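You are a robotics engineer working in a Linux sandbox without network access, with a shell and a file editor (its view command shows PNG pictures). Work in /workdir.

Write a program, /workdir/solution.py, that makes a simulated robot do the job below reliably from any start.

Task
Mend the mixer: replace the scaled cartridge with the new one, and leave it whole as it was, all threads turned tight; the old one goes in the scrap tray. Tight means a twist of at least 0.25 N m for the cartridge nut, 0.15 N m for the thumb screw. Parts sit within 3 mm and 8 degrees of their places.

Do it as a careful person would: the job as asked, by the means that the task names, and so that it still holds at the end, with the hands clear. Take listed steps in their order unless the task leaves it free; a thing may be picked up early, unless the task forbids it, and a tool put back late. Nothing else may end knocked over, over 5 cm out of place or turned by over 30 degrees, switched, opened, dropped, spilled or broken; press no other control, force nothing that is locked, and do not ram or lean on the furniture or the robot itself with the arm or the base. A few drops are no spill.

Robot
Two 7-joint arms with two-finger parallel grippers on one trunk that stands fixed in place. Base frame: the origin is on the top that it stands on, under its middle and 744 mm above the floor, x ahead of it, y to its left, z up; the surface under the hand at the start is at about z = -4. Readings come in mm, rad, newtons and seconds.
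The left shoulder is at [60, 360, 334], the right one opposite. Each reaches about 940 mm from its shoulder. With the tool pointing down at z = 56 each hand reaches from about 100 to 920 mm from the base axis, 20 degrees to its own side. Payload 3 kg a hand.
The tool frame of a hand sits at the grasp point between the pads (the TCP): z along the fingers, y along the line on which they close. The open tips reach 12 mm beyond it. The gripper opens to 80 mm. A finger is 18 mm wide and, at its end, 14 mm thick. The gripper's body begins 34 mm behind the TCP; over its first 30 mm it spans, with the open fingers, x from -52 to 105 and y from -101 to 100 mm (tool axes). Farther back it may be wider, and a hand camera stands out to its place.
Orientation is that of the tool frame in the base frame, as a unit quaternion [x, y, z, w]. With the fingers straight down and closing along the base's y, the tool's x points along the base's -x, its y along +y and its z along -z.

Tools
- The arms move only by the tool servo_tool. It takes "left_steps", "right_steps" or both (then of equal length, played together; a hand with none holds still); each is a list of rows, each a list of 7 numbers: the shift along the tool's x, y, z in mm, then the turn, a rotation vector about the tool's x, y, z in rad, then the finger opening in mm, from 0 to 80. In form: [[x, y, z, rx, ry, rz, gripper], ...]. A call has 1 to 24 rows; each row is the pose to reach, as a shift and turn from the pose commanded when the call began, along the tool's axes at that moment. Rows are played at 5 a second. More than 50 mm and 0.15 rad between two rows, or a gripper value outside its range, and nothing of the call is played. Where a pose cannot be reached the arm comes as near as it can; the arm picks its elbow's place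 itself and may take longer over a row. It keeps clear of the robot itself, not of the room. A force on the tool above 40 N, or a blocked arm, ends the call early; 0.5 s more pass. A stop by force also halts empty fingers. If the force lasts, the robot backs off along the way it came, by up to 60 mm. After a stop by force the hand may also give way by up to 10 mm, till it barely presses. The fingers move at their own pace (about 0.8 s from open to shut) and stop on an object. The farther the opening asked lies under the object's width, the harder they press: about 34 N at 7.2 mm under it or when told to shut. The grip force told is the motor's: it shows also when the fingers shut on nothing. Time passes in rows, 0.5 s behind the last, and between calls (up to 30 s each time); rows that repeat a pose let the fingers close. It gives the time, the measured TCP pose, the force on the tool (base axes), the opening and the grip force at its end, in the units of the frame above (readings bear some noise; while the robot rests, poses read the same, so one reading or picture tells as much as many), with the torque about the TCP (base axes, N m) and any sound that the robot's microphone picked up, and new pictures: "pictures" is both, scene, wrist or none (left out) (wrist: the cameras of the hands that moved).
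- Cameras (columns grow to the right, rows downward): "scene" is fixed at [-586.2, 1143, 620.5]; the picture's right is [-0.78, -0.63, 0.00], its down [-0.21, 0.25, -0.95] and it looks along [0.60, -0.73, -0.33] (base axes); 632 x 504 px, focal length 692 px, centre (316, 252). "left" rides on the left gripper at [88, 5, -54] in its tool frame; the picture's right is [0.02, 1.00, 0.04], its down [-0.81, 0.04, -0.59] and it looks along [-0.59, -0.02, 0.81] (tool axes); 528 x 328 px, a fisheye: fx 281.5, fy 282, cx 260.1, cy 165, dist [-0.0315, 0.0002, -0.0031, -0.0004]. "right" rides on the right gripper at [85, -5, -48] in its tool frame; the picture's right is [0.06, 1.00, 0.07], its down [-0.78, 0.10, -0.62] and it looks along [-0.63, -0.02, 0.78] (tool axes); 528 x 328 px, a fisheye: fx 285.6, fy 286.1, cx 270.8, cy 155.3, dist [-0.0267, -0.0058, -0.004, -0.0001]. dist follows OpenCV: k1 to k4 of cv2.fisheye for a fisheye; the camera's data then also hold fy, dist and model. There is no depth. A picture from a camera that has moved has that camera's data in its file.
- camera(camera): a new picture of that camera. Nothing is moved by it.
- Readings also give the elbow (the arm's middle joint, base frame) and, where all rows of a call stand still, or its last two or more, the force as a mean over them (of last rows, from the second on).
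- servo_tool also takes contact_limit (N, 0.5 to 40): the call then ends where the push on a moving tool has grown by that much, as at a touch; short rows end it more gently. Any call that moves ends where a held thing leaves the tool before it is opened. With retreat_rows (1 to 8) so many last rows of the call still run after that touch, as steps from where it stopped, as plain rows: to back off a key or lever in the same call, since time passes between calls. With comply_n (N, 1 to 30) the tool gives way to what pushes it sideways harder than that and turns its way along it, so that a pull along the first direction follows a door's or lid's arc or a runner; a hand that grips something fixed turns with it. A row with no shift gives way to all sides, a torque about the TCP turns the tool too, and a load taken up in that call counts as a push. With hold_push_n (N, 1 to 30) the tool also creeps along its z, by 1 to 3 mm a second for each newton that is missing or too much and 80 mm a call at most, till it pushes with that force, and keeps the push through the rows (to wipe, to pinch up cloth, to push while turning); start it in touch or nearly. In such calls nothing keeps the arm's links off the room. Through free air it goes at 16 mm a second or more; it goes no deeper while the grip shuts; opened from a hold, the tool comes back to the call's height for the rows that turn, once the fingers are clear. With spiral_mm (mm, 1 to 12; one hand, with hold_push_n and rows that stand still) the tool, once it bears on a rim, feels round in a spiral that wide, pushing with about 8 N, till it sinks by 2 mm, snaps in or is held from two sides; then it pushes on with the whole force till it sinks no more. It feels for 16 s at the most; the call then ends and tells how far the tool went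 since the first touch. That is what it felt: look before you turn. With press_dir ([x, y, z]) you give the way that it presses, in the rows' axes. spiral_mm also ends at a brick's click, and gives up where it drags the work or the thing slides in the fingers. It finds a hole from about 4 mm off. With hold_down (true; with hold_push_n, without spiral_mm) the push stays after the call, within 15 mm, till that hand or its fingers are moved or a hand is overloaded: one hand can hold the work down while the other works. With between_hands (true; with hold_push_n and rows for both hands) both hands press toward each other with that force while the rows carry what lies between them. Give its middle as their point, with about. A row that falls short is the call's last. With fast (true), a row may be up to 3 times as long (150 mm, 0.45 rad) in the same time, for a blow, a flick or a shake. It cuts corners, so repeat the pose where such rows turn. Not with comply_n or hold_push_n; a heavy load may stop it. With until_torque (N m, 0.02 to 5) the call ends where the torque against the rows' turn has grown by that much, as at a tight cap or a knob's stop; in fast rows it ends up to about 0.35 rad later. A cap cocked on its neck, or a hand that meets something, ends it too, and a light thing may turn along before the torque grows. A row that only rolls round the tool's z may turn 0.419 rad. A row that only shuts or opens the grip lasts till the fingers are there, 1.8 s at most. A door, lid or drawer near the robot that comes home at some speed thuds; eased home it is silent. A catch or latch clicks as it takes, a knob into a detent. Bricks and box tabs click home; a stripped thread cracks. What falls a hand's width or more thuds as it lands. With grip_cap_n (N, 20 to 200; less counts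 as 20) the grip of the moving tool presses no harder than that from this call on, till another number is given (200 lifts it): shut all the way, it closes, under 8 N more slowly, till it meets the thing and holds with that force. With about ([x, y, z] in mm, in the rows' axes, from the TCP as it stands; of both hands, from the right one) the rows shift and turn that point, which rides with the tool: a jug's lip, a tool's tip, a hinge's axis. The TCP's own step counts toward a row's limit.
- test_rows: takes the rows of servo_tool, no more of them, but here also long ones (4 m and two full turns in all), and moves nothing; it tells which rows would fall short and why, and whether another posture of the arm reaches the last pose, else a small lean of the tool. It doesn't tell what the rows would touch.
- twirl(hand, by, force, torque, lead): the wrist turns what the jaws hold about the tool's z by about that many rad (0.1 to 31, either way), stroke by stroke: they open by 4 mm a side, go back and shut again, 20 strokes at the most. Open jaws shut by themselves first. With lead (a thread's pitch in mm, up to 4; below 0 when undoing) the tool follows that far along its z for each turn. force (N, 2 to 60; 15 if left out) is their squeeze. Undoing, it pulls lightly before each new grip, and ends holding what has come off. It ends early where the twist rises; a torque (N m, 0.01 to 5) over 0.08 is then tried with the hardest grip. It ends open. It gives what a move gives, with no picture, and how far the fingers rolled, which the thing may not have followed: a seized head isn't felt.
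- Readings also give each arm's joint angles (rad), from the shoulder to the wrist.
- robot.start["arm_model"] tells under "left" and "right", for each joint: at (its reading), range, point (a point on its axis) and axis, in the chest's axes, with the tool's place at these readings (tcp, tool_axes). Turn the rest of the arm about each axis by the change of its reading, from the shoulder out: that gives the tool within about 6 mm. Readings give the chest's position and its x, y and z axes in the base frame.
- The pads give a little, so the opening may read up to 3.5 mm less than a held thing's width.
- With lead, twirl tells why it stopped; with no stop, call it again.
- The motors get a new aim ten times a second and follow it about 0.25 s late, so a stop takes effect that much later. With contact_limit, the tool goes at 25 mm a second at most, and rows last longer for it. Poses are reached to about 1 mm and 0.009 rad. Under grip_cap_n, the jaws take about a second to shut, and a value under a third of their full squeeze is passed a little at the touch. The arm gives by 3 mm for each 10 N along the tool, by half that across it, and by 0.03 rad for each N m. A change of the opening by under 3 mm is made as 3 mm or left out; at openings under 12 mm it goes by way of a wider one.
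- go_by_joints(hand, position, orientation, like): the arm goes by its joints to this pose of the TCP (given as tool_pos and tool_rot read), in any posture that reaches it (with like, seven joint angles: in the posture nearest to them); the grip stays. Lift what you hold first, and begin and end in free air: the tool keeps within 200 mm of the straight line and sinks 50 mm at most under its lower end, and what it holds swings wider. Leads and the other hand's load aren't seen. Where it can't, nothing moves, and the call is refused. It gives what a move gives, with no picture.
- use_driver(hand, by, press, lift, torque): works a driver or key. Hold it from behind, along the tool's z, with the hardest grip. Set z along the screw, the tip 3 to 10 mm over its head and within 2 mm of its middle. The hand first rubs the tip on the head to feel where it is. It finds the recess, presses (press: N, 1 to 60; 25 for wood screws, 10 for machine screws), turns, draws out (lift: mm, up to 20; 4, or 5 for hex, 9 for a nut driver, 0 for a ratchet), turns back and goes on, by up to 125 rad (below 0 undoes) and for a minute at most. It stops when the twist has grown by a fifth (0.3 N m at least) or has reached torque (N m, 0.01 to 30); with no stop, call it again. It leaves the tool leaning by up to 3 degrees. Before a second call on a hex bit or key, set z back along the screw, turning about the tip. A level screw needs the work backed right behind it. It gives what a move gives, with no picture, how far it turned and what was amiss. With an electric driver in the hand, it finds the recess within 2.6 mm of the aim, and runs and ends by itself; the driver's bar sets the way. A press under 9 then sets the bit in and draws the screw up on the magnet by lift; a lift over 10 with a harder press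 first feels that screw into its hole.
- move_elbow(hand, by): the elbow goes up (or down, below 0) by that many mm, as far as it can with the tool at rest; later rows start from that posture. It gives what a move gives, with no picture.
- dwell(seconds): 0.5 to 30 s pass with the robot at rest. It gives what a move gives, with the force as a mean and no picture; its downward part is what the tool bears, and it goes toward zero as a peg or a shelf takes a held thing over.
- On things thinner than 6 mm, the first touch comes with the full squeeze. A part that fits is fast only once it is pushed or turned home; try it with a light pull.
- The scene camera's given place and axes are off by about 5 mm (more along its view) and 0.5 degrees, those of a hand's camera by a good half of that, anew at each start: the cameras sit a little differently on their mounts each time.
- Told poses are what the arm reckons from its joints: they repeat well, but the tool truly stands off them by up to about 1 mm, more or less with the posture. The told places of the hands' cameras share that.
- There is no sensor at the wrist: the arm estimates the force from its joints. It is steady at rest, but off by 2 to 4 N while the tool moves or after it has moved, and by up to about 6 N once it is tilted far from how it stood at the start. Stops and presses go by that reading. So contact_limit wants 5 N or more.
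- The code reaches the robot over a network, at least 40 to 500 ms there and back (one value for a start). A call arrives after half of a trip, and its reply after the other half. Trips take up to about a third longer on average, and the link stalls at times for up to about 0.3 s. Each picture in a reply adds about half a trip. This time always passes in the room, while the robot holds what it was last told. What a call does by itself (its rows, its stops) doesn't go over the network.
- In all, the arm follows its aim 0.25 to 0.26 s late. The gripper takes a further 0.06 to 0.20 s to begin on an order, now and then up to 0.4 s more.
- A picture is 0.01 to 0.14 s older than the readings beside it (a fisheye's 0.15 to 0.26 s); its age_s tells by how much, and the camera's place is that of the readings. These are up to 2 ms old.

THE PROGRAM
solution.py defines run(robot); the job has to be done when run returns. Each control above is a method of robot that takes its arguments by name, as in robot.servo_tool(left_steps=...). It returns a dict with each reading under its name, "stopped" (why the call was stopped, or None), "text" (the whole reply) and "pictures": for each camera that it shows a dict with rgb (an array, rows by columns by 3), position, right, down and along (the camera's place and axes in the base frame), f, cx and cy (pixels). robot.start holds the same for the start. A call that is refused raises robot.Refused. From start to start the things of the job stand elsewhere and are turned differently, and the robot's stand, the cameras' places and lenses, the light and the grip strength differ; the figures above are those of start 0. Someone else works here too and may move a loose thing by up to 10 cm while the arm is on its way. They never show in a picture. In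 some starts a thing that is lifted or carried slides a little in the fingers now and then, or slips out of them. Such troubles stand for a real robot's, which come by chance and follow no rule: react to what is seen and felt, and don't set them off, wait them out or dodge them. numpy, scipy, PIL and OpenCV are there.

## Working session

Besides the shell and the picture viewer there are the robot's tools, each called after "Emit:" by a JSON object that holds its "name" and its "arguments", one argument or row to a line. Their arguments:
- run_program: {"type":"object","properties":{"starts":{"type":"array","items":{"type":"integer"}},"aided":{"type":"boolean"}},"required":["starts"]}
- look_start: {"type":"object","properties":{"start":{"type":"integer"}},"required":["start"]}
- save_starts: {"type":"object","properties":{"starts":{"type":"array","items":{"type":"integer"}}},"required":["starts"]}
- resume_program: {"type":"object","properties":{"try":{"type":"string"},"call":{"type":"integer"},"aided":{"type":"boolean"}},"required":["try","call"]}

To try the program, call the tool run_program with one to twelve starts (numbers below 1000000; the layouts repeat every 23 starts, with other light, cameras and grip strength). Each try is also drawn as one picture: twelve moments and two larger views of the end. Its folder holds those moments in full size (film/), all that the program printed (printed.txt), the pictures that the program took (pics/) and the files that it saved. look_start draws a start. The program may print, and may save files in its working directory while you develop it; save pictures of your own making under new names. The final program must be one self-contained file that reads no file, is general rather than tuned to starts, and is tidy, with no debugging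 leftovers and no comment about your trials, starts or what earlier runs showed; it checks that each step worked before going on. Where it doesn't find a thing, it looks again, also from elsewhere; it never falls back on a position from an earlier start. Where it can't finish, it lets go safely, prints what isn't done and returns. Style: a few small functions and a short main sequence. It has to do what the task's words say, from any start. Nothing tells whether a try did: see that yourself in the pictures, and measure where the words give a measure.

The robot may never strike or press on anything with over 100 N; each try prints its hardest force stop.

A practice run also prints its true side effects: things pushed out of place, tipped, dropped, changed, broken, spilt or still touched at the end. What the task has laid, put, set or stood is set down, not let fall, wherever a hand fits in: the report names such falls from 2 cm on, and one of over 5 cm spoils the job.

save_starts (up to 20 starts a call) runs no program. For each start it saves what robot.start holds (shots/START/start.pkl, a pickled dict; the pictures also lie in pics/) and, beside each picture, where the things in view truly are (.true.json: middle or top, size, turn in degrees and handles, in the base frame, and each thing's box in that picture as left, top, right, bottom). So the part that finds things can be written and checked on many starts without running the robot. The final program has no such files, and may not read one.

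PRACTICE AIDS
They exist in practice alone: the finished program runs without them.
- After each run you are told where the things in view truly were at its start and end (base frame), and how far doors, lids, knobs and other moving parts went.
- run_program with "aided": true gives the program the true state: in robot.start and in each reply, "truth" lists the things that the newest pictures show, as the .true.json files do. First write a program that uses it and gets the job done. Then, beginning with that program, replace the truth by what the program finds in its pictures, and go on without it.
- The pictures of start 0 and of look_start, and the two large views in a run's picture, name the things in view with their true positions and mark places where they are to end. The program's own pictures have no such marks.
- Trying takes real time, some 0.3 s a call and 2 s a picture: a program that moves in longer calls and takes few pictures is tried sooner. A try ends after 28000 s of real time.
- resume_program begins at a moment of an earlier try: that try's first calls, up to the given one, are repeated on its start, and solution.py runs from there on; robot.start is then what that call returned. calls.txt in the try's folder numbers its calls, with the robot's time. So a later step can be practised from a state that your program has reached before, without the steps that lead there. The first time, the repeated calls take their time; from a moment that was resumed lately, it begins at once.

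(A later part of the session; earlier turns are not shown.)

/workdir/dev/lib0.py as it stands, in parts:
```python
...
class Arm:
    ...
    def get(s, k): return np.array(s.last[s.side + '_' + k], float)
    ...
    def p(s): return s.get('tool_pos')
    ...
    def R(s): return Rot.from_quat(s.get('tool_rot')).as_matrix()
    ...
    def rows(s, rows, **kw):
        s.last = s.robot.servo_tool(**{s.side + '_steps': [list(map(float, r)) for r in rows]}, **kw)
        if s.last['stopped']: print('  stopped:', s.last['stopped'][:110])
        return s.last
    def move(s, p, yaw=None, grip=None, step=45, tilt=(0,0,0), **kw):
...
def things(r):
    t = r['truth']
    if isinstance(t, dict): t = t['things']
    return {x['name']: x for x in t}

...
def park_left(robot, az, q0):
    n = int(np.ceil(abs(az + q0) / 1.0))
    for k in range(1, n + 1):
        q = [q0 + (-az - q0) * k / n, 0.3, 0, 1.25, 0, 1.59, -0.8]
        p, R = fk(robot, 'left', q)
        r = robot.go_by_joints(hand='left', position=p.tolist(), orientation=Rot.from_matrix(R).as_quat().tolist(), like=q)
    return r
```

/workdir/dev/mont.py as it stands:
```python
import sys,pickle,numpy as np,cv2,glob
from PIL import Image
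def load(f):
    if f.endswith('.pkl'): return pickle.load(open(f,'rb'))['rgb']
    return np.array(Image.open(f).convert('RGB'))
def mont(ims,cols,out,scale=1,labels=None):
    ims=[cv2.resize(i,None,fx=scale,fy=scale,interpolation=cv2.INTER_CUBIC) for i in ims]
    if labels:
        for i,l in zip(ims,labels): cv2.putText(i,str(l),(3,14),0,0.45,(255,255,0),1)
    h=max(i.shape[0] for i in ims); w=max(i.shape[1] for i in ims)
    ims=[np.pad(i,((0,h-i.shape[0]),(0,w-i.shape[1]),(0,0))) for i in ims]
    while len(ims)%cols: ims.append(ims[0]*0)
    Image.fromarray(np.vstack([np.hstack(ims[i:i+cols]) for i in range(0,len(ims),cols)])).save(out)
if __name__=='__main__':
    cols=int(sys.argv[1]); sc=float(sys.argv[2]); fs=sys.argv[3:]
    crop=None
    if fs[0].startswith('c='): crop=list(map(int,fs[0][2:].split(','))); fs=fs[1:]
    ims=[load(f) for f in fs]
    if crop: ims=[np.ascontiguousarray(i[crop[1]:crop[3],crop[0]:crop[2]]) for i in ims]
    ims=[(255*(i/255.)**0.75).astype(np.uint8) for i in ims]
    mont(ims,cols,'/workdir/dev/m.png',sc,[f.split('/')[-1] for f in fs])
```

```bash
cd /workdir; for f in runs/013_start*/printed.txt; do echo $f; grep -v "every row" $f | grep -v '^$' | tail -n +3| cut -c1-170; done; head -1 $f
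```

```text
runs/013_start24/printed.txt
runs/013_start26/printed.txt
runs/013_start27/printed.txt
MAP 30 1 ['right hand would fall short: row 12, 13, 14, 15, 16, 17, 18, 19, 20, 21, 22, 23, 24 (row 12: the arm would meet the other arm; short by 0.0 mm and 0.175 rad; n
MAP 30 -1 ['right hand would fall short: row 12, 13, 14, 15, 16, 17, 18, 19, 20, 21, 22, 23, 24 (row 12: the arm would meet the other arm; short by 0.0 mm and 0.052 rad; 
MAP 75 1 ["right hand would fall short: row 9, 10, 11, 12, 13, 14, 15, 16, 17, 18, 19, 20, 21, 22, 23, 24 (row 9: the arm would meet the robot's body; short by 0.0 mm and
MAP 75 -1 ["right hand would fall short: row 8, 9, 10, 11, 12, 13, 14, 15, 16, 17, 18, 19, 20, 21, 22, 23, 24 (row 8: the arm would meet the robot's body; short by 0.0 mm
runs/013_start28/printed.txt
runs/013_start29/printed.txt
runs/013_start30/printed.txt
runs/013_start34/printed.txt
MAP 75 1 ["right hand would fall short: row 11, 12, 13, 14, 15, 16, 17, 18, 19, 20, 21, 22, 23, 24 (row 11: the arm would meet the robot's body; short by 0.0 mm and 0.157
MAP 75 -1 ["right hand would fall short: row 8, 9, 10, 11, 12, 13, 14, 15, 16, 17, 18, 19, 20, 21, 22, 23, 24 (row 8: the arm would meet the robot's body; short by 0.0 mm
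runs/013_start35/printed.txt
runs/013_start39/printed.txt
runs/013_start41/printed.txt
runs/013_start44/printed.txt
runs/013_start45/printed.txt
 p [-265.7  914.8  495. ] yaw 74.2 F [ 0.4 -0.4  1.2] T [ 0.09  0.07 -0.02] open 80.1 0.1 q [-2.056  0.305 -0.058  1.243  0.019  1.597 -0.817] t 6.7
```

```bash
cd /workdir; cat > dev/e5.py <<'E'
import re
def run(robot):
    a = Arm(robot, 'right'); l = Arm(robot,'left')
    l.rows([[0,0,-(480-l.p[2])*k/5,0,0,0,80] for k in range(1,6)])
    T=things(robot.start)
    S = np.array(T['thumb screw']['centre']); top = T['thumb screw']['foot_top_z'][1]
    q0=l.get('joint angles')[0]
    l.last = park_left(robot, 1.2, q0); q0=-1.2; a.last=l.last
    a.move([S[0]+60,S[1]-80,top+60],2.1)
    f=open('out.txt','w')
    for az in (1.0,1.3,1.6,1.85,2.1,2.35,2.6,2.8):
        l.last = park_left(robot, az, q0); q0=-az; a.last=l.last
        o=[]
        for z in (60,30,0,-25,-48):
            for sg in (1,-1):
                d=(a.R.T@(np.array([S[0],S[1],top+z])-a.p)).tolist()
                r=robot.test_rows(right_steps=[[*d,0,0,0,60]]+[[*d,0,0,sg*0.12*k,60] for k in range(1,24)])
                m=re.search(r'short: row (\d+).*?: (.*?);',r['text'])
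                o.append('%4.0f%s'%(np.degrees(2.1-sg*0.12*(int(m.group(1))-2)), m.group(2)[-4:][:2]) if m else '   all')
            o.append('|')
        print(az,l.get('joint angles')[0],*o,file=f)
E
cat dev/lib0.py dev/e5.py > solution.py; python3 dev/mont.py 3 1.2 runs/013_start{27,39,41}/v{0,1,2}.pkl
```

```text
(no output)
```

Emit:
{"name": "run_program", "arguments": {
  "starts": [27,20],
  "aided": true
}}

```text
start 27: the program ran to its end; ended at 47 s after 91 calls; force stops 0; side effects: none; picture: runs/014_start27/film.png
truly, at the start (base frame, mm): new cartridge middle [210.0, 326.0, 35.0], turned -53.0 degrees; mixer handle middle [115.0, 209.0, 139.0], turned -85.0 degrees; tap shroud middle [149.0, 212.0, 116.0], turned -85.0 degrees; thumb screw middle [149.0, 212.0, 150.0], turned 82.0 degrees; scrap top [188.0, 10.0, -5.0], turned -92.0 degrees; leaflet middle [433.0, 516.0, 123.0], turned -78.0 degrees
truly, at the end (base frame, mm): new cartridge middle [210.0, 326.0, 35.0], turned -53.0 degrees; mixer handle middle [115.0, 209.0, 139.0], turned -85.0 degrees; tap shroud middle [149.0, 212.0, 116.0], turned -85.0 degrees; thumb screw middle [149.0, 212.0, 150.0], turned 82.0 degrees; scrap top [188.0, 10.0, -5.0], turned -92.0 degrees; scrap tray middle [188.0, 10.0, 7.0], turned -92.0 degrees; screw rest middle [137.0, 461.0, 1.0], turned 123.0 degrees

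start 20: the program ran to its end; ended at 36 s after 91 calls; force stops 0; side effects: none; picture: runs/014_start20/film.png
truly, at the start (base frame, mm): new cartridge middle [244.0, 287.0, 40.0], turned -7.0 degrees; mixer handle middle [113.0, 187.0, 139.0], turned -86.0 degrees; tap shroud middle [146.0, 190.0, 117.0], turned -86.0 degrees; thumb screw middle [146.0, 190.0, 149.0], turned -167.0 degrees; scrap top [190.0, -47.0, 2.0], turned -95.0 degrees; leaflet middle [334.0, 594.0, 123.0], turned -88.0 degrees; screw rest middle [133.0, 458.0, 7.0], turned 44.0 degrees
truly, at the end (base frame, mm): new cartridge middle [244.0, 287.0, 40.0], turned -7.0 degrees; mixer handle middle [113.0, 187.0, 139.0], turned -86.0 degrees; tap shroud middle [146.0, 190.0, 117.0], turned -86.0 degrees; thumb screw middle [146.0, 190.0, 149.0], turned -167.0 degrees; scrap top [190.0, -47.0, 2.0], turned -95.0 degrees; scrap tray middle [190.0, -47.0, 13.0], turned -95.0 degrees; screw rest middle [133.0, 458.0, 7.0], turned 44.0 degrees
```

```bash
cd /workdir; cat runs/014*/out.txt
```

```text
1.0 -1.0   45 a  134 a |   38 a  141 a |    all    all |    all    all |   52bo  175bo |
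1.3 -1.265   31 a  141 a |   17 a  155 a |    all    all |    all    all |   52bo  182bo |
1.6 -1.566   10 a    all |    all    all |    all    all |    all    all |   52bo  182bo |
1.85 -1.812    all    all |    all    all |    all    all |    all    all |   52bo  182bo |
2.1 -2.056    all    all |    all    all |    all    all |    all    all |   52bo  182bo |
2.35 -2.297    all    all |    all    all |    all    all |    all    all |   52bo  182bo |
2.6 -2.543   72 a  203 a |   72 a  210 a |    all    all |    all    all |   52bo  182bo |
2.8 -2.784   86 a  189 a |   79 a  182 a |   72 a  189 a |   45 a  217 a |   52bo  182bo |
1.0 -1.037  127 a  113 a |  127 a  113 a |  127 a  113 a |  127 a  113 a |  127 a  113 a |
1.3 -1.276   52 a  127 a |   45 a  134 a |    all  162 a |    all    all |   72bo  168bo |
1.6 -1.562   45 a  148 a |   31 a  155 a |    all    all |    all    all |   72bo  168bo |
1.85 -1.805   38 a    all |    all    all |    all    all |    all    all |   72bo  168bo |
2.1 -2.051   45 a    all |    all    all |   52 a  210 a |   52 a    all |   72bo  168bo |
2.35 -2.295   65 a  203 a |   65 a  203 a |   65 a  196 a |   58 a  196 a |   72bo  168bo |
2.6 -2.539   93 a  189 a |   86 a  189 a |   79 a  189 a |   65 a  189 a |   72bo  168bo |
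2.8 -2.738  100 a  182 a |   93 a  182 a |   86 a  182 a |   72 a  182 a |   72bo  168bo |
```

View /workdir/dev/m.png

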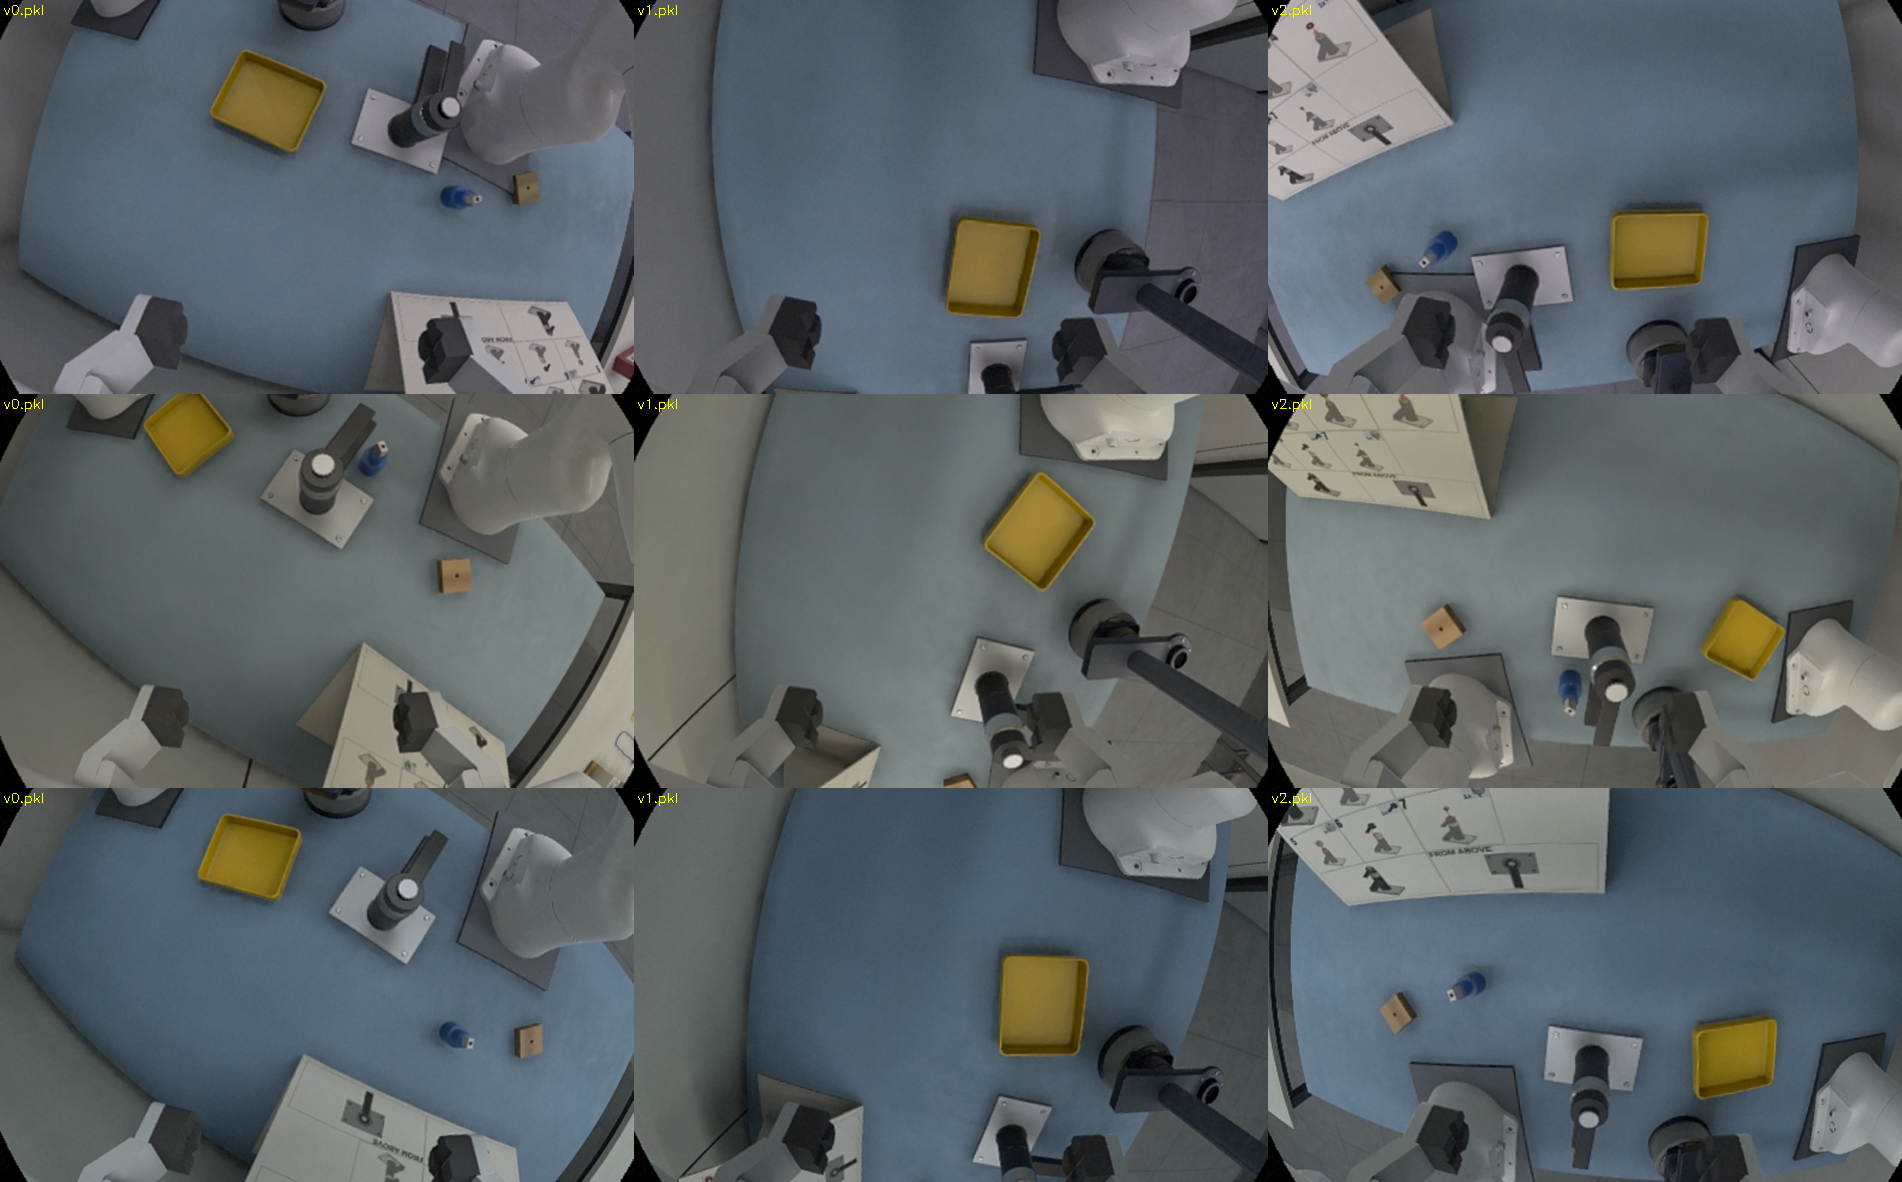

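```bash
cd /workdir; cat > dev/arm.py <<'E'
import re

import cv2
import numpy as np
from scipy.optimize import least_squares
from scipy.spatial.transform import Rotation as Rot

UP = np.array([0.0, 0.0, 1.0])
TIP = 12.0


class Trouble(Exception):
    """A step did not work."""


class Lost(Trouble):
    """The part is not in the fingers."""


def wrap(angle, period=2 * np.pi):
    return (angle + period / 2) % period - period / 2


def turn(vector):
    return Rot.from_rotvec(vector).as_matrix()


def tool_axes(yaw, lean=0.0):
    return turn(yaw * UP) @ np.diag([-1.0, 1.0, -1.0]) @ turn([0.0, lean, 0.0])


class Hand:
    def __init__(self, robot):
        self.robot, self.reply = robot, robot.start
        self.grip = 0.0 if self.read("finger_force") > 5 else min(80.0, float(self.read("opening")))
        self.resync()

    def read(self, name):
        return np.array(self.reply["right_" + name], float)

    @property
    def pos(self):
        return self.read("tool_pos")

    @property
    def axes(self):
        return Rot.from_quat(self.read("tool_rot")).as_matrix()

    def resync(self):
        self.aim, self.aim_axes = self.pos, self.axes
        near = 1.0 - self.read("joint angles")[6]
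        self.yaw = near + wrap(np.arctan2(-self.axes[0, 1], self.axes[1, 1]) - near)
        local = tool_axes(self.yaw).T @ self.axes[:, 2]
        self.lean = np.arctan2(local[0], local[2])

    def row(self, pos, axes):
        spin = Rot.from_matrix(self.aim_axes.T @ axes).as_rotvec()
        return [float(v) for v in (*self.aim_axes.T @ (pos - self.aim), *spin, self.grip)]

    def play(self, rows, **options):
        self.reply = self.robot.servo_tool(right_steps=rows, **options)
        stopped = self.reply["stopped"]
        if stopped: print('   stop:', stopped[:100])
        if stopped or "out of reach" in self.reply["text"]:
            self.resync()
            if not stopped:
                raise Trouble("a pose is out of reach")
            if "left the tool" in stopped:
                raise Lost("the part slipped out")
            return stopped
        self.aim = self.aim + self.aim_axes @ rows[-1][:3]
        self.aim_axes = self.aim_axes @ turn(rows[-1][3:6])
        return None

    def move(self, pos, yaw=None, lean=0.0, grip=None, step=48.0, free=True, **options):
        yaw = self.yaw if yaw is None else yaw
        self.grip = self.grip if grip is None else min(grip, 80.0)
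        start, goal = np.array([*self.aim, self.yaw, self.lean]), np.array([*pos, yaw, lean])
        gap = goal - start
        count = int(np.ceil(max(np.linalg.norm(gap[:3]) / step, np.linalg.norm(gap[3:]) / 0.13, 1)))
        path = np.linspace(start, goal, count + 1)[1:]
        for first in range(0, count, 24):
            part = path[first:first + 24]
            stopped = self.play([self.row(p[:3], tool_axes(*p[3:])) for p in part], **options)
            if stopped:
                return stopped
            self.yaw, self.lean = part[-1][3:]
        if free:
            self.aim = self.aim + 0.3 * (self.pos - self.aim)
            self.aim_axes = turn(0.3 * Rot.from_matrix(self.axes @ self.aim_axes.T).as_rotvec()) @ self.aim_axes
        return None

    def roll(self, yaw, pace=0.41, **options):
        by = self.yaw - yaw
        count = int(np.ceil(max(abs(by) / pace, 1)))
        for first in range(0, count, 24):
            n = min(24, count - first)
            stopped = self.play([[0, 0, 0, 0, 0, by * k / count, self.grip] for k in range(1, n + 1)], **options)
            if stopped:
                return stopped
            self.yaw -= by * n / count
        return None

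    def jaws(self, opening):
        self.grip = min(opening, 80.0)
        self.play([[0, 0, 0, 0, 0, 0, self.grip]] * 2)
        return float(self.read("opening"))

    def first_blocked(self, poses):
        text = self.robot.test_rows(right_steps=[self.row(np.array(p), tool_axes(*a)) for p, *a in poses])["text"]
        found = re.search(r"short: row (\d+)", text)
        return int(found.group(1)) - 1 if found else len(poses)

    def roll_range(self, pos, middle=2.1):
        ends = []
        for way in (-1, 1):
            yaws = middle + way * np.linspace(0, 2.2, 16)
            ends.append(yaws[max(self.first_blocked([(pos, y) for y in yaws]) - 2, 0)])
        return ends
E
cat > dev/dbg.py <<'E'
import pickle
LOG = open('log.txt', 'w')
def log(*a): print(*a, file=LOG, flush=True)
def say(h, t=''):
    log('%6.1f' % h.reply['clock'], t, 'p', h.pos, 'err', np.round(h.pos - h.aim, 1), 'yaw %.1f' % np.degrees(h.yaw), 'F', h.read('ft_force'), 'Tz', h.read('wrist_torque')[2], 'open', h.read('opening'), h.read('finger_force'), [l for l in h.reply['text'].split('\n') if not l.startswith(('left','right','chest','clock'))])
NS=[0]
def tr(h, only=(), tag=''):
    r = h.robot.camera(camera='right'); pic = r['pictures']['right']
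    pic.update(tool_p=h.pos, tool_R=h.axes, truth=r.get('truth'), opening=h.read('opening'))
    NS[0]+=1; pickle.dump(pic, open('p%03d_%s.pkl' % (NS[0], tag), 'wb'))
    for t in pic['truth'] or []:
        if any(o in t['name'] for o in only): log('       ', tag, t['name'], t.get('centre'), 'yaw', t['yaw'], 'tilt', t.get('tilt'), t.get('foot_top_z'), 'rel', np.round(h.axes.T@(np.array(t.get('centre',t.get('top')))-h.pos),1))
    return {t['name']: t for t in pic['truth'] or []}
def fk(robot, side, q):
    m = robot.start['arm_model'][side]
    p, R = np.array(m['tcp'], float), np.array(m['tool_axes'], float).T
    for k in range(6, -1, -1):
        ax = np.array(m['axis'][k]); T = Rot.from_rotvec(ax / np.linalg.norm(ax) * (q[k] - m['at'][k])).as_matrix()
        p, R = m['point'][k] + T @ (p - m['point'][k]), T @ R
    return p + robot.start['chest position'], R
def park_left(robot, az, q0):
    n = int(np.ceil(abs(az + q0) / 1.0))
    for k in range(1, n + 1):
        q = [q0 + (-az - q0) * k / n, 0.3, 0, 1.25, 0, 1.59, -0.8]
        p, R = fk(robot, 'left', q)
        r = robot.go_by_joints(hand='left', position=p.tolist(), orientation=Rot.from_matrix(R).as_quat().tolist(), like=q)
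    return r
E
cat > dev/e6.py <<'E'
def unscrew(h, p, width, pitch, name):
    p = np.array(p, float)
    h.move(p + 45*UP, 2.1, grip=width+14); h.move(p, step=20)
    lo, hi = h.roll_range(p); log('range', lo, hi)
    turned = 0
    while turned < 40:
        h.roll(lo); h.move(p + UP*pitch*min(turned/6.283, 3.6)); h.jaws(0); say(h,'grip')
        h.roll(hi); turned += hi - lo; say(h, 'turned %.1f' % (turned/6.283))
        if turned > 17:
            q = h.aim.copy(); z = h.pos[2]
            h.move(q + 4*UP, free=False); say(h, 'pull'); tr(h, [name])
            off = h.pos[2] > h.aim[2] - 1.2
            if off: return
            h.move(q, free=False)
        h.jaws(width + 10)
def lift(h, z):
    if h.move(h.aim + 25*UP, step=5, contact_limit=30): say(h,'LIFT STOP')
    h.move([*h.aim[:2], z])
def put(h, xy, z, yaw, width, name):
    h.move([*xy, h.aim[2]], yaw); h.move([*xy, z + 8]); tr(h, [name], 'low')
    h.move([*xy, z - 8], step=2, contact_limit=6); say(h, 'put')
    p = h.pos; h.jaws(width + 16); h.move(p + 45*UP); tr(h, [name], 'parked'); h.move([*xy, 215])
    return p
def fetch(h, p, yaw, width, name):
    h.move([*p[:2], 215], yaw, grip=80); h.move(p + 45*UP); t = tr(h, [name], 'fetch')
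    c = t['thumb screw' if 'handle' in name else name]['centre']
    h.move([*c[:2], p[2]+20], grip=width+16); h.move([*c[:2], p[2]]); h.jaws(0); say(h, 'got'); h.move([*c[:2], 225])
def fit(h, M, zstart, zend, name, push=8):
    h.move([*M, h.aim[2]]); h.move([*M, zstart]); t = tr(h, [name], 'above')
    c = t['thumb screw' if 'handle' in name else name]['centre']
    d = M - c[:2]
    xy = h.pos[:2] + d if np.linalg.norm(d) > 1.2 else M
    h.move([*xy, zstart])
    h.move([*xy, zend - 6], step=3, contact_limit=push); say(h, 'fit want %.1f' % zend); tr(h, [name], 'fitted')
def screw(h, p, width, pitch, name, torque):
    p = np.array(p, float)
    h.move(p, 2.1); lo, hi = h.roll_range(p - 3.6*pitch*UP); turned = 0
    while turned < 40:
        h.roll(hi); h.move(p - UP*pitch*min(turned/6.283, 3.6)); h.jaws(0); say(h,'grip')
        h.move(h.aim - 2*UP, free=False)
        st = h.roll(lo, pace=0.2, until_torque=torque); turned += hi - h.yaw; say(h, 'turned %.2f' % (turned/6.283)); tr(h, [name], 'scr')
        if st: break
        h.jaws(width + 10)
    if h.yaw < lo + 0.8: h.jaws(width + 10); h.roll(2.1); h.jaws(0)
    for k in range(10):
        h.roll(h.yaw - 0.06, pace=0.03); say(h, 'more')
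    tr(h, [name], 'scr')
    h.jaws(width + 10); say(h)
def run(robot):
    h = Hand(robot)
    robot.servo_tool(left_steps=[[0,0,-(480-robot.start['left_tool_pos'][2])*k/5,0,0,0,80] for k in range(1,6)])
    park_left(robot, 1.85, robot.start['left_joint angles'][0])
    h.move([*h.pos[:2], 400]); h.move([330,120,380],0.3,0.5); T = tr(h, tag='v0')
    h.move([290,130,360],2.6,0.2); T.update(tr(h, tag='v2'))
    M = np.array(T['thumb screw']['centre'][:2]); z0 = T['new cartridge']['foot_top_z'][0]
    s = (T['thumb screw']['foot_top_z'][1] - z0) / 168.3; my = np.radians(T['mixer handle']['yaw'] + 90)
    Z = lambda v: z0 + v*s
    at = lambda v, dz=0: np.array([*M, Z(v) + dz])
    log('s', s, 'z0', z0)
    spot = [np.array([370., M[1] - 230 - 0]), np.array([450., M[1] - 300]), np.array([450., M[1] - 380]), np.array([370., M[1] - 330])]
    try:
        h.move(at(168, 100), 2.1)
        unscrew(h, at(156.3, TIP + 2), 22*s, 0.8, 'thumb')
        h.move(h.aim - 3*UP, free=False); h.jaws(70); h.roll(np.pi + my)
        h.move(at(134.5, TIP + 2)); h.jaws(0); say(h, 'handle'); tr(h, ['handle','thumb'], 'grip'); lift(h, Z(200))
        ph = put(h, spot[0]+[40,50], z0 + TIP + 2, np.pi, 42*s, 'mixer handle')
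        y = np.pi/2 + my + 0.3
        h.move([*M, 215], y, grip=80); h.move(at(150, 25)); tr(h, tag='top'); h.move(at(110, TIP + 3)); h.jaws(0); say(h, 'shroud'); tr(h, ['shroud'], 'grip'); lift(h, Z(190))
        ps = put(h, spot[1], z0 + TIP + 3, y, 47*s, 'tap shroud')
        h.move([*M, 215], y, grip=50); h.move(at(150, 25)); tr(h, tag='top'); h.move(at(121, TIP + 1.2)); h.jaws(0); say(h, 'ring'); tr(h, ['ring'], 'grip'); lift(h, Z(190))
        pr = put(h, spot[2], z0 + TIP + 1.2, y, 33*s, 'limiter ring')
        h.move([*M, 215], y, grip=60); h.move(at(150, 25)); tr(h, tag='top')
        unscrew(h, at(112, TIP + 1), 38.5*s, 1.5, 'nut'); lift(h, Z(190)); h.roll(y)
        pn = put(h, spot[3], z0 + 10*s + TIP + 1, y, 38.5*s, 'cartridge nut')
        yc = np.pi/2 + my
        h.move([*M, 215], yc, grip=40); h.move(at(150, 25)); tr(h, tag='top'); h.move(at(130, TIP + 1)); h.jaws(0); say(h, 'old'); tr(h, ['scaled'], 'grip'); lift(h, Z(215))
        put(h, T['scrap']['top'][:2], Z(66.5) + TIP + 1 + 3, yc, 20, 'scaled')
        C = T['new cartridge']; yn = 2.1 + wrap(np.radians(C['yaw']) - 2.1, np.pi/2)
        h.move([*C['centre'][:2], 215], yn, grip=45); h.move([*C['centre'][:2], Z(120)]); C = tr(h, ['new'], 'new')['new cartridge']
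        yn = 2.1 + wrap(np.radians(C['yaw']) - 2.1, np.pi/2)
        h.move([*C['centre'][:2], Z(110)], yn); h.move([*C['centre'][:2], Z(66.5) + TIP + 1]); h.jaws(0); say(h, 'new'); tr(h, ['new'], 'grip')
        h.move([*C['centre'][:2], Z(225)]); yi = 2.3 + wrap(yn - np.radians(C['yaw']) + my - np.pi/2 - 2.3, np.pi)
        h.move([*M, Z(225)], yi)
        fit(h, M, Z(200), Z(130) + TIP + 1, 'new cartridge', 25); h.jaws(50); h.move(at(150, 25)); tr(h, ['new'], 'top'); h.move([*M, 215])
        fetch(h, pn, y, 38.5*s, 'cartridge nut'); fit(h, M, Z(165) + TIP, Z(117) + TIP + 1, 'cartridge nut'); h.jaws(55)
        screw(h, at(117, TIP + 1), 38.5*s, 1.5, 'nut', 0.3); h.move(at(150, 25), y); tr(h, ['nut'], 'top'); h.move([*M, 215])
        fetch(h, pr, y, 33*s, 'limiter ring'); fit(h, M, Z(155) + TIP, Z(121) + TIP + 1.2, 'limiter ring', 15); h.jaws(55); h.move(at(150, 25)); tr(h, ['ring'], 'top'); h.move([*M, 215])
        fetch(h, ps, y, 47*s, 'tap shroud'); fit(h, M, Z(158) + TIP, Z(110) + TIP + 3, 'tap shroud', 15); h.jaws(70); h.move(at(150, 25)); tr(h, ['shroud'], 'top'); h.move([*M, 215])
        fetch(h, ph, np.pi, 42*s, 'mixer handle'); h.move([*M, 225], np.pi + my); fit(h, M, Z(158) + TIP, Z(134.5) + TIP + 2, 'mixer handle', 15); h.jaws(70); h.move(at(168, 25)); tr(h, ['handle','thumb'], 'top')
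        h.jaws(36); screw(h, at(159.3, TIP + 2), 22*s, 0.8, 'thumb', 0.2); h.move(at(168, 60)); tr(h, ['e','u'], 'end')
    except Trouble as e:
        say(h, 'TROUBLE %s' % e); h.jaws(80); h.move([*h.pos[:2], 330]); h.move([330,50,380],2.1,0.4); tr(h, ['e','u'], 'lost')
    print('\n'*1500)
E
cat dev/arm.py dev/dbg.py dev/e6.py > solution.py
```

```text
(no output)
```

Emit:
{"name": "run_program", "arguments": {
  "starts": [10,28],
  "aided": true
}}

```text
start 10: the program ran to its end; ended at 253 s after 161 calls; force stops 2, the hardest at 137 N; side effects: mt old was dropped, not set down; picture: runs/015_start10/film.png
truly, at the start (base frame, mm): new cartridge middle [172.0, 165.0, 41.0], turned 127.0 degrees; mixer handle middle [156.0, -1.0, 146.0], turned -91.0 degrees; tap shroud middle [191.0, -2.0, 123.0], turned -91.0 degrees; thumb screw middle [191.0, -2.0, 158.0], turned -139.0 degrees; scrap top [227.0, -224.0, 0.0], turned -105.0 degrees; leaflet middle [532.0, 179.0, 121.0], turned -87.0 degrees
truly, at the end (base frame, mm): new cartridge middle [172.0, 165.0, 41.0], turned 127.0 degrees; limiter ring middle [451.0, -382.0, 0.0], turned -89.0 degrees; mixer handle middle [375.0, -182.0, 6.0], turned -90.0 degrees; cartridge nut middle [371.0, -333.0, 6.0], turned 101.0 degrees; tap shroud middle [451.0, -301.0, 8.0], turned -91.0 degrees; thumb screw middle [410.0, -182.0, 16.0], turned -165.0 degrees; scaled cartridge middle [224.0, -192.0, 44.0], turned -91.0 degrees; scrap top [227.0, -224.0, 0.0], turned -105.0 degrees; leaflet middle [532.0, 179.0, 121.0], turned -87.0 degrees; screw rest middle [244.0, 284.0, 6.0], turned -92.0 degrees
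   stop: stopped in row 6 (right hand): the force on the tool changed by as much as was asked; the commanded 
   stop: stopped in row 6 (right hand): the force on the tool changed by as much as was asked; the commanded 
   stop: stopped in row 6 (right hand): the force on the tool changed by as much as was asked; the commanded 
   stop: stopped in row 7 (right hand): the force on the tool changed by as much as was asked; the commanded

start 28: the program ran to its end; ended at 231 s after 176 calls; force stops 0; side effects: none; picture: runs/015_start28/film.png
truly, at the start (base frame, mm): new cartridge middle [361.0, 203.0, 42.0], turned 14.0 degrees; mixer handle middle [107.0, 164.0, 149.0], turned -91.0 degrees; tap shroud middle [142.0, 164.0, 124.0], turned -91.0 degrees; thumb screw middle [142.0, 164.0, 159.0], turned 67.0 degrees; scrap top [136.0, -66.0, 1.0], turned -86.0 degrees; leaflet middle [387.0, 529.0, 128.0], turned -93.0 degrees
truly, at the end (base frame, mm): new cartridge middle [263.0, 277.0, 15.0], turned -36.0 degrees; limiter ring middle [451.0, -216.0, 2.0], turned -87.0 degrees; mixer handle middle [376.0, -16.0, 7.0], turned -90.0 degrees; cartridge nut middle [370.0, -165.0, 7.0], turned -132.0 degrees; tap shroud middle [450.0, -137.0, 9.0], turned -91.0 degrees; thumb screw middle [412.0, -16.0, 17.0], turned -83.0 degrees; scaled cartridge middle [136.0, -67.0, 46.0], turned -91.0 degrees; scrap top [136.0, -66.0, 1.0], turned -86.0 degrees; scrap tray middle [136.0, -66.0, 12.0], turned -86.0 degrees
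   stop: stopped in row 9 (right hand): the force on the tool changed by as much as was asked; the commanded 
   stop: stopped in row 6 (right hand): the force on the tool changed by as much as was asked; the commanded 
   stop: stopped in row 7 (right hand): the force on the tool changed by as much as was asked; the commanded 
   stop: stopped in row 6 (right hand): the force on the tool changed by as much as was asked; the commanded 
   stop: stopped in row 2 (right hand): the force on the tool changed by as much as was asked; the commanded 
   stop: stopped in row 8 (right hand): the held thing left the tool; the commanded pose is now the measured
```

```bash
cd /workdir; cut -c1-175 runs/015_start10/log.txt
```

```text
s 1.039809863339275 z0 -4.0
range 0.046666666666666856 4.153333333333333
  27.2 grip p [191.   -2.1 172.7] err [ 0.  -0.2  0.1] yaw 2.7 F [-1.7 -2.8 -0.8] Tz 0.25 open 21.3 30.1 ['stops so far: 2, the hardest at 137 N']
  30.2 turned 0.7 p [190.5  -2.3 173.2] err [-0.5 -0.4  0.6] yaw 238.0 F [ 0.3  0.4 -1.5] Tz 0.11 open 21.3 29.5 ['stops so far: 2, the hardest at 137 N']
  37.0 grip p [190.8  -2.  173.6] err [-0.2  0.1  0.6] yaw 2.7 F [-0.9  0.8 -0.7] Tz 0.1 open 21.7 30.1 ['stops so far: 2, the hardest at 137 N']
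  40.0 turned 1.3 p [190.5  -2.3 174.1] err [-0.5 -0.2  1.1] yaw 238.0 F [-1.6  0.4  1.8] Tz 0.07 open 21.7 29.6 ['stops so far: 2, the hardest at 137 N']
  47.1 grip p [190.9  -2.3 173.7] err [-0.1 -0.2  0.1] yaw 2.7 F [-1.1  0.2 -0.2] Tz 0.15 open 21.7 30.1 ['stops so far: 2, the hardest at 137 N']
  50.0 turned 2.0 p [190.6  -2.4 174.2] err [-0.4 -0.3  0.6] yaw 238.0 F [-1.5  0.  -0.2] Tz 0.3 open 21.7 30.0 ['stops so far: 2, the hardest at 137 N']
  56.8 grip p [191.   -2.  174.6] err [0.1 0.  0.7] yaw 2.7 F [-0.6 -1.3  1.8] Tz 0.16 open 21.7 29.7 ['stops so far: 2, the hardest at 137 N']
  59.7 turned 2.6 p [190.6  -2.2 175.1] err [-0.3 -0.2  1.2] yaw 238.0 F [-0.2 -4.5  3.1] Tz 0.06 open 21.7 29.7 ['stops so far: 2, the hardest at 137 N']
  67.1 grip p [190.9  -2.  174.8] err [-0.2 -0.1 -0. ] yaw 2.7 F [-0.7 -1.7  1.4] Tz 0.08 open 21.3 29.8 ['stops so far: 2, the hardest at 137 N']
  70.0 turned 3.3 p [190.6  -2.5 175.5] err [-0.5 -0.6  0.7] yaw 238.0 F [-5.2 -3.   2.4] Tz 0.21 open 21.3 30.0 ['stops so far: 2, the hardest at 137 N']
  71.0 pull p [190.6  -2.5 175.5] err [-0.5 -0.6 -3.3] yaw 238.0 F [-4.6 -0.4 -6. ] Tz 0.23 open 21.3 30.4 ['stops so far: 2, the hardest at 137 N']
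         thumb screw [191.0, -2.0, 161.0] yaw -41.0 tilt 0 [147.0, 174.0] rel [ 0.7  0.1 14.5]
  79.3 grip p [190.6  -2.4 175.4] err [-0.3 -0.3  0.2] yaw 2.7 F [ 0.4 -0.5  0.7] Tz -0.02 open 21.3 30.2 ['stops so far: 2, the hardest at 137 N']
  82.3 turned 3.9 p [190.7  -2.5 175.6] err [-0.2 -0.4  0.4] yaw 238.0 F [-2.3 -1.   0.9] Tz 0.16 open 21.3 30.5 ['stops so far: 2, the hardest at 137 N']
  83.2 pull p [190.8  -2.3 178.8] err [-0.1 -0.2 -0.4] yaw 238.0 F [-1.6  0.8  0.5] Tz 0.15 open 21.3 30.0 ['stops so far: 2, the hardest at 137 N']
         thumb screw [191.0, -2.0, 164.0] yaw -165.0 tilt 0 [150.0, 178.0] rel [ 0.4  0.1 14.8]
  89.8 handle p [190.7  -1.8 149.6] err [-0.1  0.  -0.1] yaw 179.0 F [-0.1  0.2  0.3] Tz 0.05 open 43.3 30.3 ['stops so far: 2, the hardest at 137 N']
        grip mixer handle [155.0, -1.0, 146.0] yaw -91.0 tilt 4 [132.0, 160.0] rel [-35.7  -0.2   3.7]
        grip thumb screw [190.0, -2.0, 161.0] yaw -166.0 tilt 0 [147.0, 174.0] rel [ -0.7   0.2 -11.4]
        low mixer handle [374.0, -181.0, 13.0] yaw -90.0 tilt 4 [-1.0, 27.0] rel [-35.1  -0.7   3.7]
 100.2 put p [ 410.5 -181.5    9.6] err [0. 0. 0.] yaw 179.9 F [-0.6 -0.8 -1.6] Tz 0.03 open 43.3 30.4 ['stops so far: 2, the hardest at 137 N', "stopped in row 6 (right hand)
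        parked mixer handle [375.0, -182.0, 6.0] yaw -90.0 tilt 0 [-4.0, 17.0] rel [-34.6  -0.2  48.3]
 112.0 shroud p [191.4  -2.3 125.9] err [ 0.2 -0.1  0.2] yaw 106.2 F [-1.7  0.1 -1. ] Tz 0.09 open 48.6 29.3 ['heard: pop', 'stops so far: 2, the hardest at 137 N']
        grip tap shroud [191.0, -2.0, 123.0] yaw -91.0 tilt 0 [110.0, 135.0] rel [-0.4  0.3  2.9]
        low tap shroud [450.0, -301.0, 16.0] yaw -91.0 tilt 0 [3.0, 28.0] rel [-0.6 -0.4  2.6]
 122.2 put p [ 450.3 -301.7   11.2] err [0. 0. 0.] yaw 106.3 F [-0.3 -1.2 -0.1] Tz 0.1 open 48.6 30.2 ['stops so far: 2, the hardest at 137 N', "stopped in row 6 (right hand):
        parked tap shroud [451.0, -301.0, 8.0] yaw -91.0 tilt 0 [-4.0, 21.0] rel [ 0.1 -1.4 47.4]
 133.8 ring p [191.3  -2.  134.8] err [ 0.2  0.1 -0.2] yaw 106.2 F [-3.1 -1.8 -0.9] Tz 0.25 open 33.4 30.3 ['stops so far: 2, the hardest at 137 N']
        grip limiter ring [191.0, -2.0, 127.0] yaw -91.0 tilt 0 [122.0, 131.0] rel [-0.1  0.3  7.8]
        low limiter ring [450.0, -382.0, 8.0] yaw -91.0 tilt 0 [4.0, 13.0] rel [0.5 0.7 9. ]
 143.7 put p [ 450.7 -381.1    8.7] err [0. 0. 0.] yaw 106.4 F [-1.4 -2.1  0.8] Tz 0.1 open 33.1 29.9 ['stops so far: 2, the hardest at 137 N', "stopped in row 6 (right hand):
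        parked limiter ring [451.0, -382.0, 0.0] yaw -89.0 tilt 0 [-4.0, 5.0] rel [ 0.7 -0.3 53.4]
range 0.046666666666666856 4.153333333333333
 160.2 grip p [191.2  -2.3 124.8] err [ 0.1 -0.4 -0.6] yaw 2.7 F [-0.8 -3.5  1.6] Tz 0.07 open 38.8 30.0 ['stops so far: 2, the hardest at 137 N']
 163.2 turned 0.7 p [190.3  -2.6 125.8] err [-0.8 -0.8  0.4] yaw 238.0 F [-2.9 -3.7  3. ] Tz 0.14 open 38.4 28.4 ['stops so far: 2, the hardest at 137 N']
 170.7 grip p [191.1  -2.1 126.1] err [ 0.1 -0.1 -0.3] yaw 2.7 F [-2.3 -4.   1.8] Tz 0.14 open 38.8 29.7 ['stops so far: 2, the hardest at 137 N']
 173.6 turned 1.3 p [190.3  -2.5 127.6] err [-0.7 -0.5  1.2] yaw 238.0 F [-5.1 -5.8  5.8] Tz 0.03 open 38.8 29.4 ['stops so far: 2, the hardest at 137 N']
 181.2 grip p [191.3  -2.2 127.1] err [ 0.2 -0.2 -0.3] yaw 2.7 F [-1.1 -0.4  0.4] Tz 0.04 open 38.4 30.5 ['stops so far: 2, the hardest at 137 N']
 184.3 turned 2.0 p [190.3  -2.7 128.1] err [-0.8 -0.7  0.7] yaw 238.0 F [-4.  -5.1  4.7] Tz 0.11 open 38.4 30.0 ['stops so far: 2, the hardest at 137 N']
 191.9 grip p [190.9  -2.2 128.7] err [-0.1 -0.2  0.2] yaw 2.7 F [-0.8 -3.6 -0.2] Tz 0.06 open 38.8 29.9 ['stops so far: 2, the hardest at 137 N']
 194.8 turned 2.6 p [190.3  -2.4 129.8] err [-0.7 -0.4  1.3] yaw 238.0 F [-1.7 -5.4  4.1] Tz 0.22 open 38.8 30.1 ['stops so far: 2, the hardest at 137 N']
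 202.1 grip p [190.8  -2.1 128.9] err [-0.1 -0.2 -0.4] yaw 2.7 F [-0.5 -4.2  1.3] Tz -0.01 open 38.4 30.1 ['stops so far: 2, the hardest at 137 N']
 205.0 turned 3.3 p [190.5  -2.4 129.8] err [-0.4 -0.5  0.5] yaw 238.0 F [ 0.  -5.4  3.6] Tz 0.06 open 38.4 29.5 ['stops so far: 2, the hardest at 137 N']
 206.0 pull p [190.5  -2.4 129.8] err [-0.4 -0.5 -3.5] yaw 238.0 F [ 1.8 -2.5 -9.2] Tz 0.13 open 38.4 30.4 ['stops so far: 2, the hardest at 137 N']
         cartridge nut [191.0, -2.0, 117.0] yaw 0.0 tilt 0 [107.0, 127.0] rel [ 0.7  0.2 12.8]
 214.7 grip p [191.   -2.1 130.2] err [ 0.  -0.1 -0.1] yaw 2.7 F [ 0.3 -2.   0.2] Tz 0.17 open 38.8 30.0 ['stops so far: 2, the hardest at 137 N']
 217.7 turned 3.9 p [190.5  -2.1 130.8] err [-0.5 -0.1  0.5] yaw 238.0 F [ 0.8 -1.5 -0.7] Tz 0.13 open 38.8 30.2 ['stops so far: 2, the hardest at 137 N']
 218.6 pull p [190.6  -2.3 134.1] err [-0.4 -0.3 -0.2] yaw 238.0 F [-0.3 -1.7 -1. ] Tz 0.12 open 38.8 29.5 ['stops so far: 2, the hardest at 137 N']
         cartridge nut [191.0, -2.0, 121.0] yaw -125.0 tilt 0 [111.0, 131.0] rel [ 0.4  0.2 13.1]
        low cartridge nut [371.0, -332.0, 15.0] yaw 101.0 tilt 0 [5.0, 25.0] rel [ 0.  -0.8 13. ]
 230.5 put p [ 370.7 -332.3   18.9] err [0. 0. 0.] yaw 106.3 F [-0.4 -0.5 -1.1] Tz 0.13 open 38.8 29.8 ['stops so far: 2, the hardest at 137 N', "stopped in row 7 (right hand)
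        parked cartridge nut [371.0, -333.0, 6.0] yaw 101.0 tilt 0 [-4.0, 16.0] rel [ 1.8 -1.3 57.5]
 241.3 old p [191.2  -1.4 144.2] err [ 0.1  0.4 -0.3] yaw 89.0 F [-1.5 -0.4 -1.2] Tz 0.31 open 9.5 29.9 ['stops so far: 2, the hardest at 137 N']
        grip scaled cartridge [191.0, -2.0, 107.0] yaw -91.0 tilt 0 [62.0, 152.0] rel [ 0.6  0.1 37.2]
 246.7 TROUBLE a pose is out of reach p [ 223.4 -189.7  220.1] err [0. 0. 0.] yaw 89.1 F [-0.4  0.1 -0.3] Tz 0.07 open 9.5 29.9 ['stops so far: 2, the hardest at 137 N']
        lost new cartridge [172.0, 165.0, 41.0] yaw 127.0 tilt 0 [-4.0, 85.0] rel [-295.2   78.6  242.3]
        lost limiter ring [451.0, -382.0, 0.0] yaw -89.0 tilt 0 [-4.0, 5.0] rel [253.8 111.3 518.4]
        lost mixer handle [375.0, -182.0, 6.0] yaw -90.0 tilt 0 [-4.0, 17.0] rel [ 61.6  76.8 430.8]
        lost cartridge nut [371.0, -333.0, 6.0] yaw 101.0 tilt 0 [-4.0, 16.0] rel [180.1 155.9 480.9]
        lost tap shroud [451.0, -301.0, 8.0] yaw -91.0 tilt 0 [-4.0, 21.0] rel [192.4  70.7 483.7]
        lost thumb screw [410.0, -182.0, 16.0] yaw -165.0 tilt 0 [2.0, 29.0] rel [ 81.7  46.5 428.3]
        lost scaled cartridge [224.0, -192.0, 44.0] yaw -91.0 tilt 0 [0.0, 89.0] rel [ 14.5 212.5 370. ]
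        lost leaflet [532.0, 179.0, 121.0] yaw -87.0 tilt 0 [-4.0, 247.0] rel [-108.7 -239.7  233.3]
        lost screw rest [244.0, 284.0, 6.0] yaw -92.0 tilt 0 [-4.0, 17.0] rel [-370.3  -43.5  248.3]
```

```bash
cd /workdir; head -8 runs/015_start10/calls.txt; grep -A30 " old " runs/015_start28/log.txt | cut -c1-150 | grep -v "lost [lmcts]"; grep -E "grip |low |parked" runs/015_start28/log.txt | grep -v err | cut -c1-130; grep -o "heard[^']*" runs/015*/log.txt
```

```text
1 1.6 s servo_tool
2 3.6 s go_by_joints
3 5.1 s go_by_joints
4 8.8 s go_by_joints
5 9.8 s servo_tool
6 12.9 s servo_tool
7 13.1 s camera
8 17.6 s servo_tool
 206.3 old p [141.9 163.6 145.7] err [-0.  -0.3 -0.2] yaw 89.0 F [ 3.1  0.  -0.7] Tz 0.19 open 9.5 34.8 ['head pan, tilt: [0.173, 1.159]']
        grip scaled cartridge [142.0, 164.0, 109.0] yaw -91.0 tilt 0 [64.0, 154.0] rel [-0.5 -0.1 36.7]
        low scaled cartridge [136.0, -66.0, 46.0] yaw -91.0 tilt 0 [1.0, 91.0] rel [ 0.4  0.8 45.8]
 212.9 put p [137.1 -66.3  91.7] err [0. 0. 0.] yaw 88.9 F [ 1.8  0.2 -1.3] Tz 0.1 open 9.0 34.9 ['head pan, tilt: [0.173, 1.159]', "stopped in row 2 
        parked scaled cartridge [136.0, -67.0, 46.0] yaw -91.0 tilt 0 [1.0, 91.0] rel [ 1.   0.3 90.2]
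        new new cartridge [361.0, 203.0, 42.0] yaw 14.0 tilt 0 [-3.0, 87.0] rel [ 0.5 -0.2 81.2]
 222.4 new p [360.7 203.2  79.6] err [-0.3  0.  -0.1] yaw 104.0 F [0.8 0.8 1.7] Tz 0.07 open 14.5 35.0 ['head pan, tilt: [0.173, 1.159]']
        grip new cartridge [361.0, 203.0, 42.0] yaw 14.0 tilt 0 [-3.0, 87.0] rel [ 0.3 -0.3 37.6]
 226.0 TROUBLE the part slipped out p [219.4 177.4 232.1] err [0. 0. 0.] yaw 152.6 F [ 1.3 -0.3 -1.5] Tz 0.08 open 0.0 27.5 ['head pan, tilt: [0.173, 
        lost new cartridge [263.0, 277.0, 15.0] yaw -36.0 tilt 90 [-10.0, 40.0] rel [-352.7  -58.6  248. ]
        grip mixer handle [107.0, 164.0, 148.0] yaw -91.0 tilt 2 [136.0, 161.0] rel [-34.8   0.4   3.6]
        grip thumb screw [142.0, 164.0, 163.0] yaw -84.0 tilt 0 [149.0, 176.0] rel [  0.2  -0.2 -11.5]
        low mixer handle [376.0, -17.0, 16.0] yaw -89.0 tilt 2 [4.0, 29.0] rel [-34.5   0.5   3.5]
        parked mixer handle [376.0, -16.0, 7.0] yaw -90.0 tilt 0 [-3.0, 18.0] rel [-33.5  -0.6  47.6]
        grip tap shroud [142.0, 164.0, 124.0] yaw -91.0 tilt 0 [112.0, 137.0] rel [0.4 0.  3. ]
        low tap shroud [450.0, -137.0, 17.0] yaw -91.0 tilt 0 [5.0, 30.0] rel [0.4 0.  2.9]
        parked tap shroud [450.0, -137.0, 9.0] yaw -91.0 tilt 0 [-3.0, 22.0] rel [ 0.3 -0.  48.3]
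        grip limiter ring [142.0, 164.0, 128.0] yaw -91.0 tilt 0 [123.0, 133.0] rel [-0.4 -0.2  8.5]
        low limiter ring [450.0, -216.0, 10.0] yaw -87.0 tilt 0 [5.0, 15.0] rel [-0.3  0.   8.8]
        parked limiter ring [451.0, -216.0, 2.0] yaw -87.0 tilt 0 [-3.0, 6.0] rel [-0.1 -1.9 53.6]
        low cartridge nut [369.0, -165.0, 14.0] yaw -133.0 tilt 0 [4.0, 24.0] rel [-1.4  0.4 14.5]
        parked cartridge nut [370.0, -165.0, 7.0] yaw -132.0 tilt 0 [-3.0, 17.0] rel [-0.8 -0.2 58.8]
        grip scaled cartridge [142.0, 164.0, 109.0] yaw -91.0 tilt 0 [64.0, 154.0] rel [-0.5 -0.1 36.7]
        low scaled cartridge [136.0, -66.0, 46.0] yaw -91.0 tilt 0 [1.0, 91.0] rel [ 0.4  0.8 45.8]
        parked scaled cartridge [136.0, -67.0, 46.0] yaw -91.0 tilt 0 [1.0, 91.0] rel [ 1.   0.3 90.2]
        grip new cartridge [361.0, 203.0, 42.0] yaw 14.0 tilt 0 [-3.0, 87.0] rel [ 0.3 -0.3 37.6]
runs/015_start10/log.txt:heard: pop
runs/015_start28/log.txt:heard: thud
```

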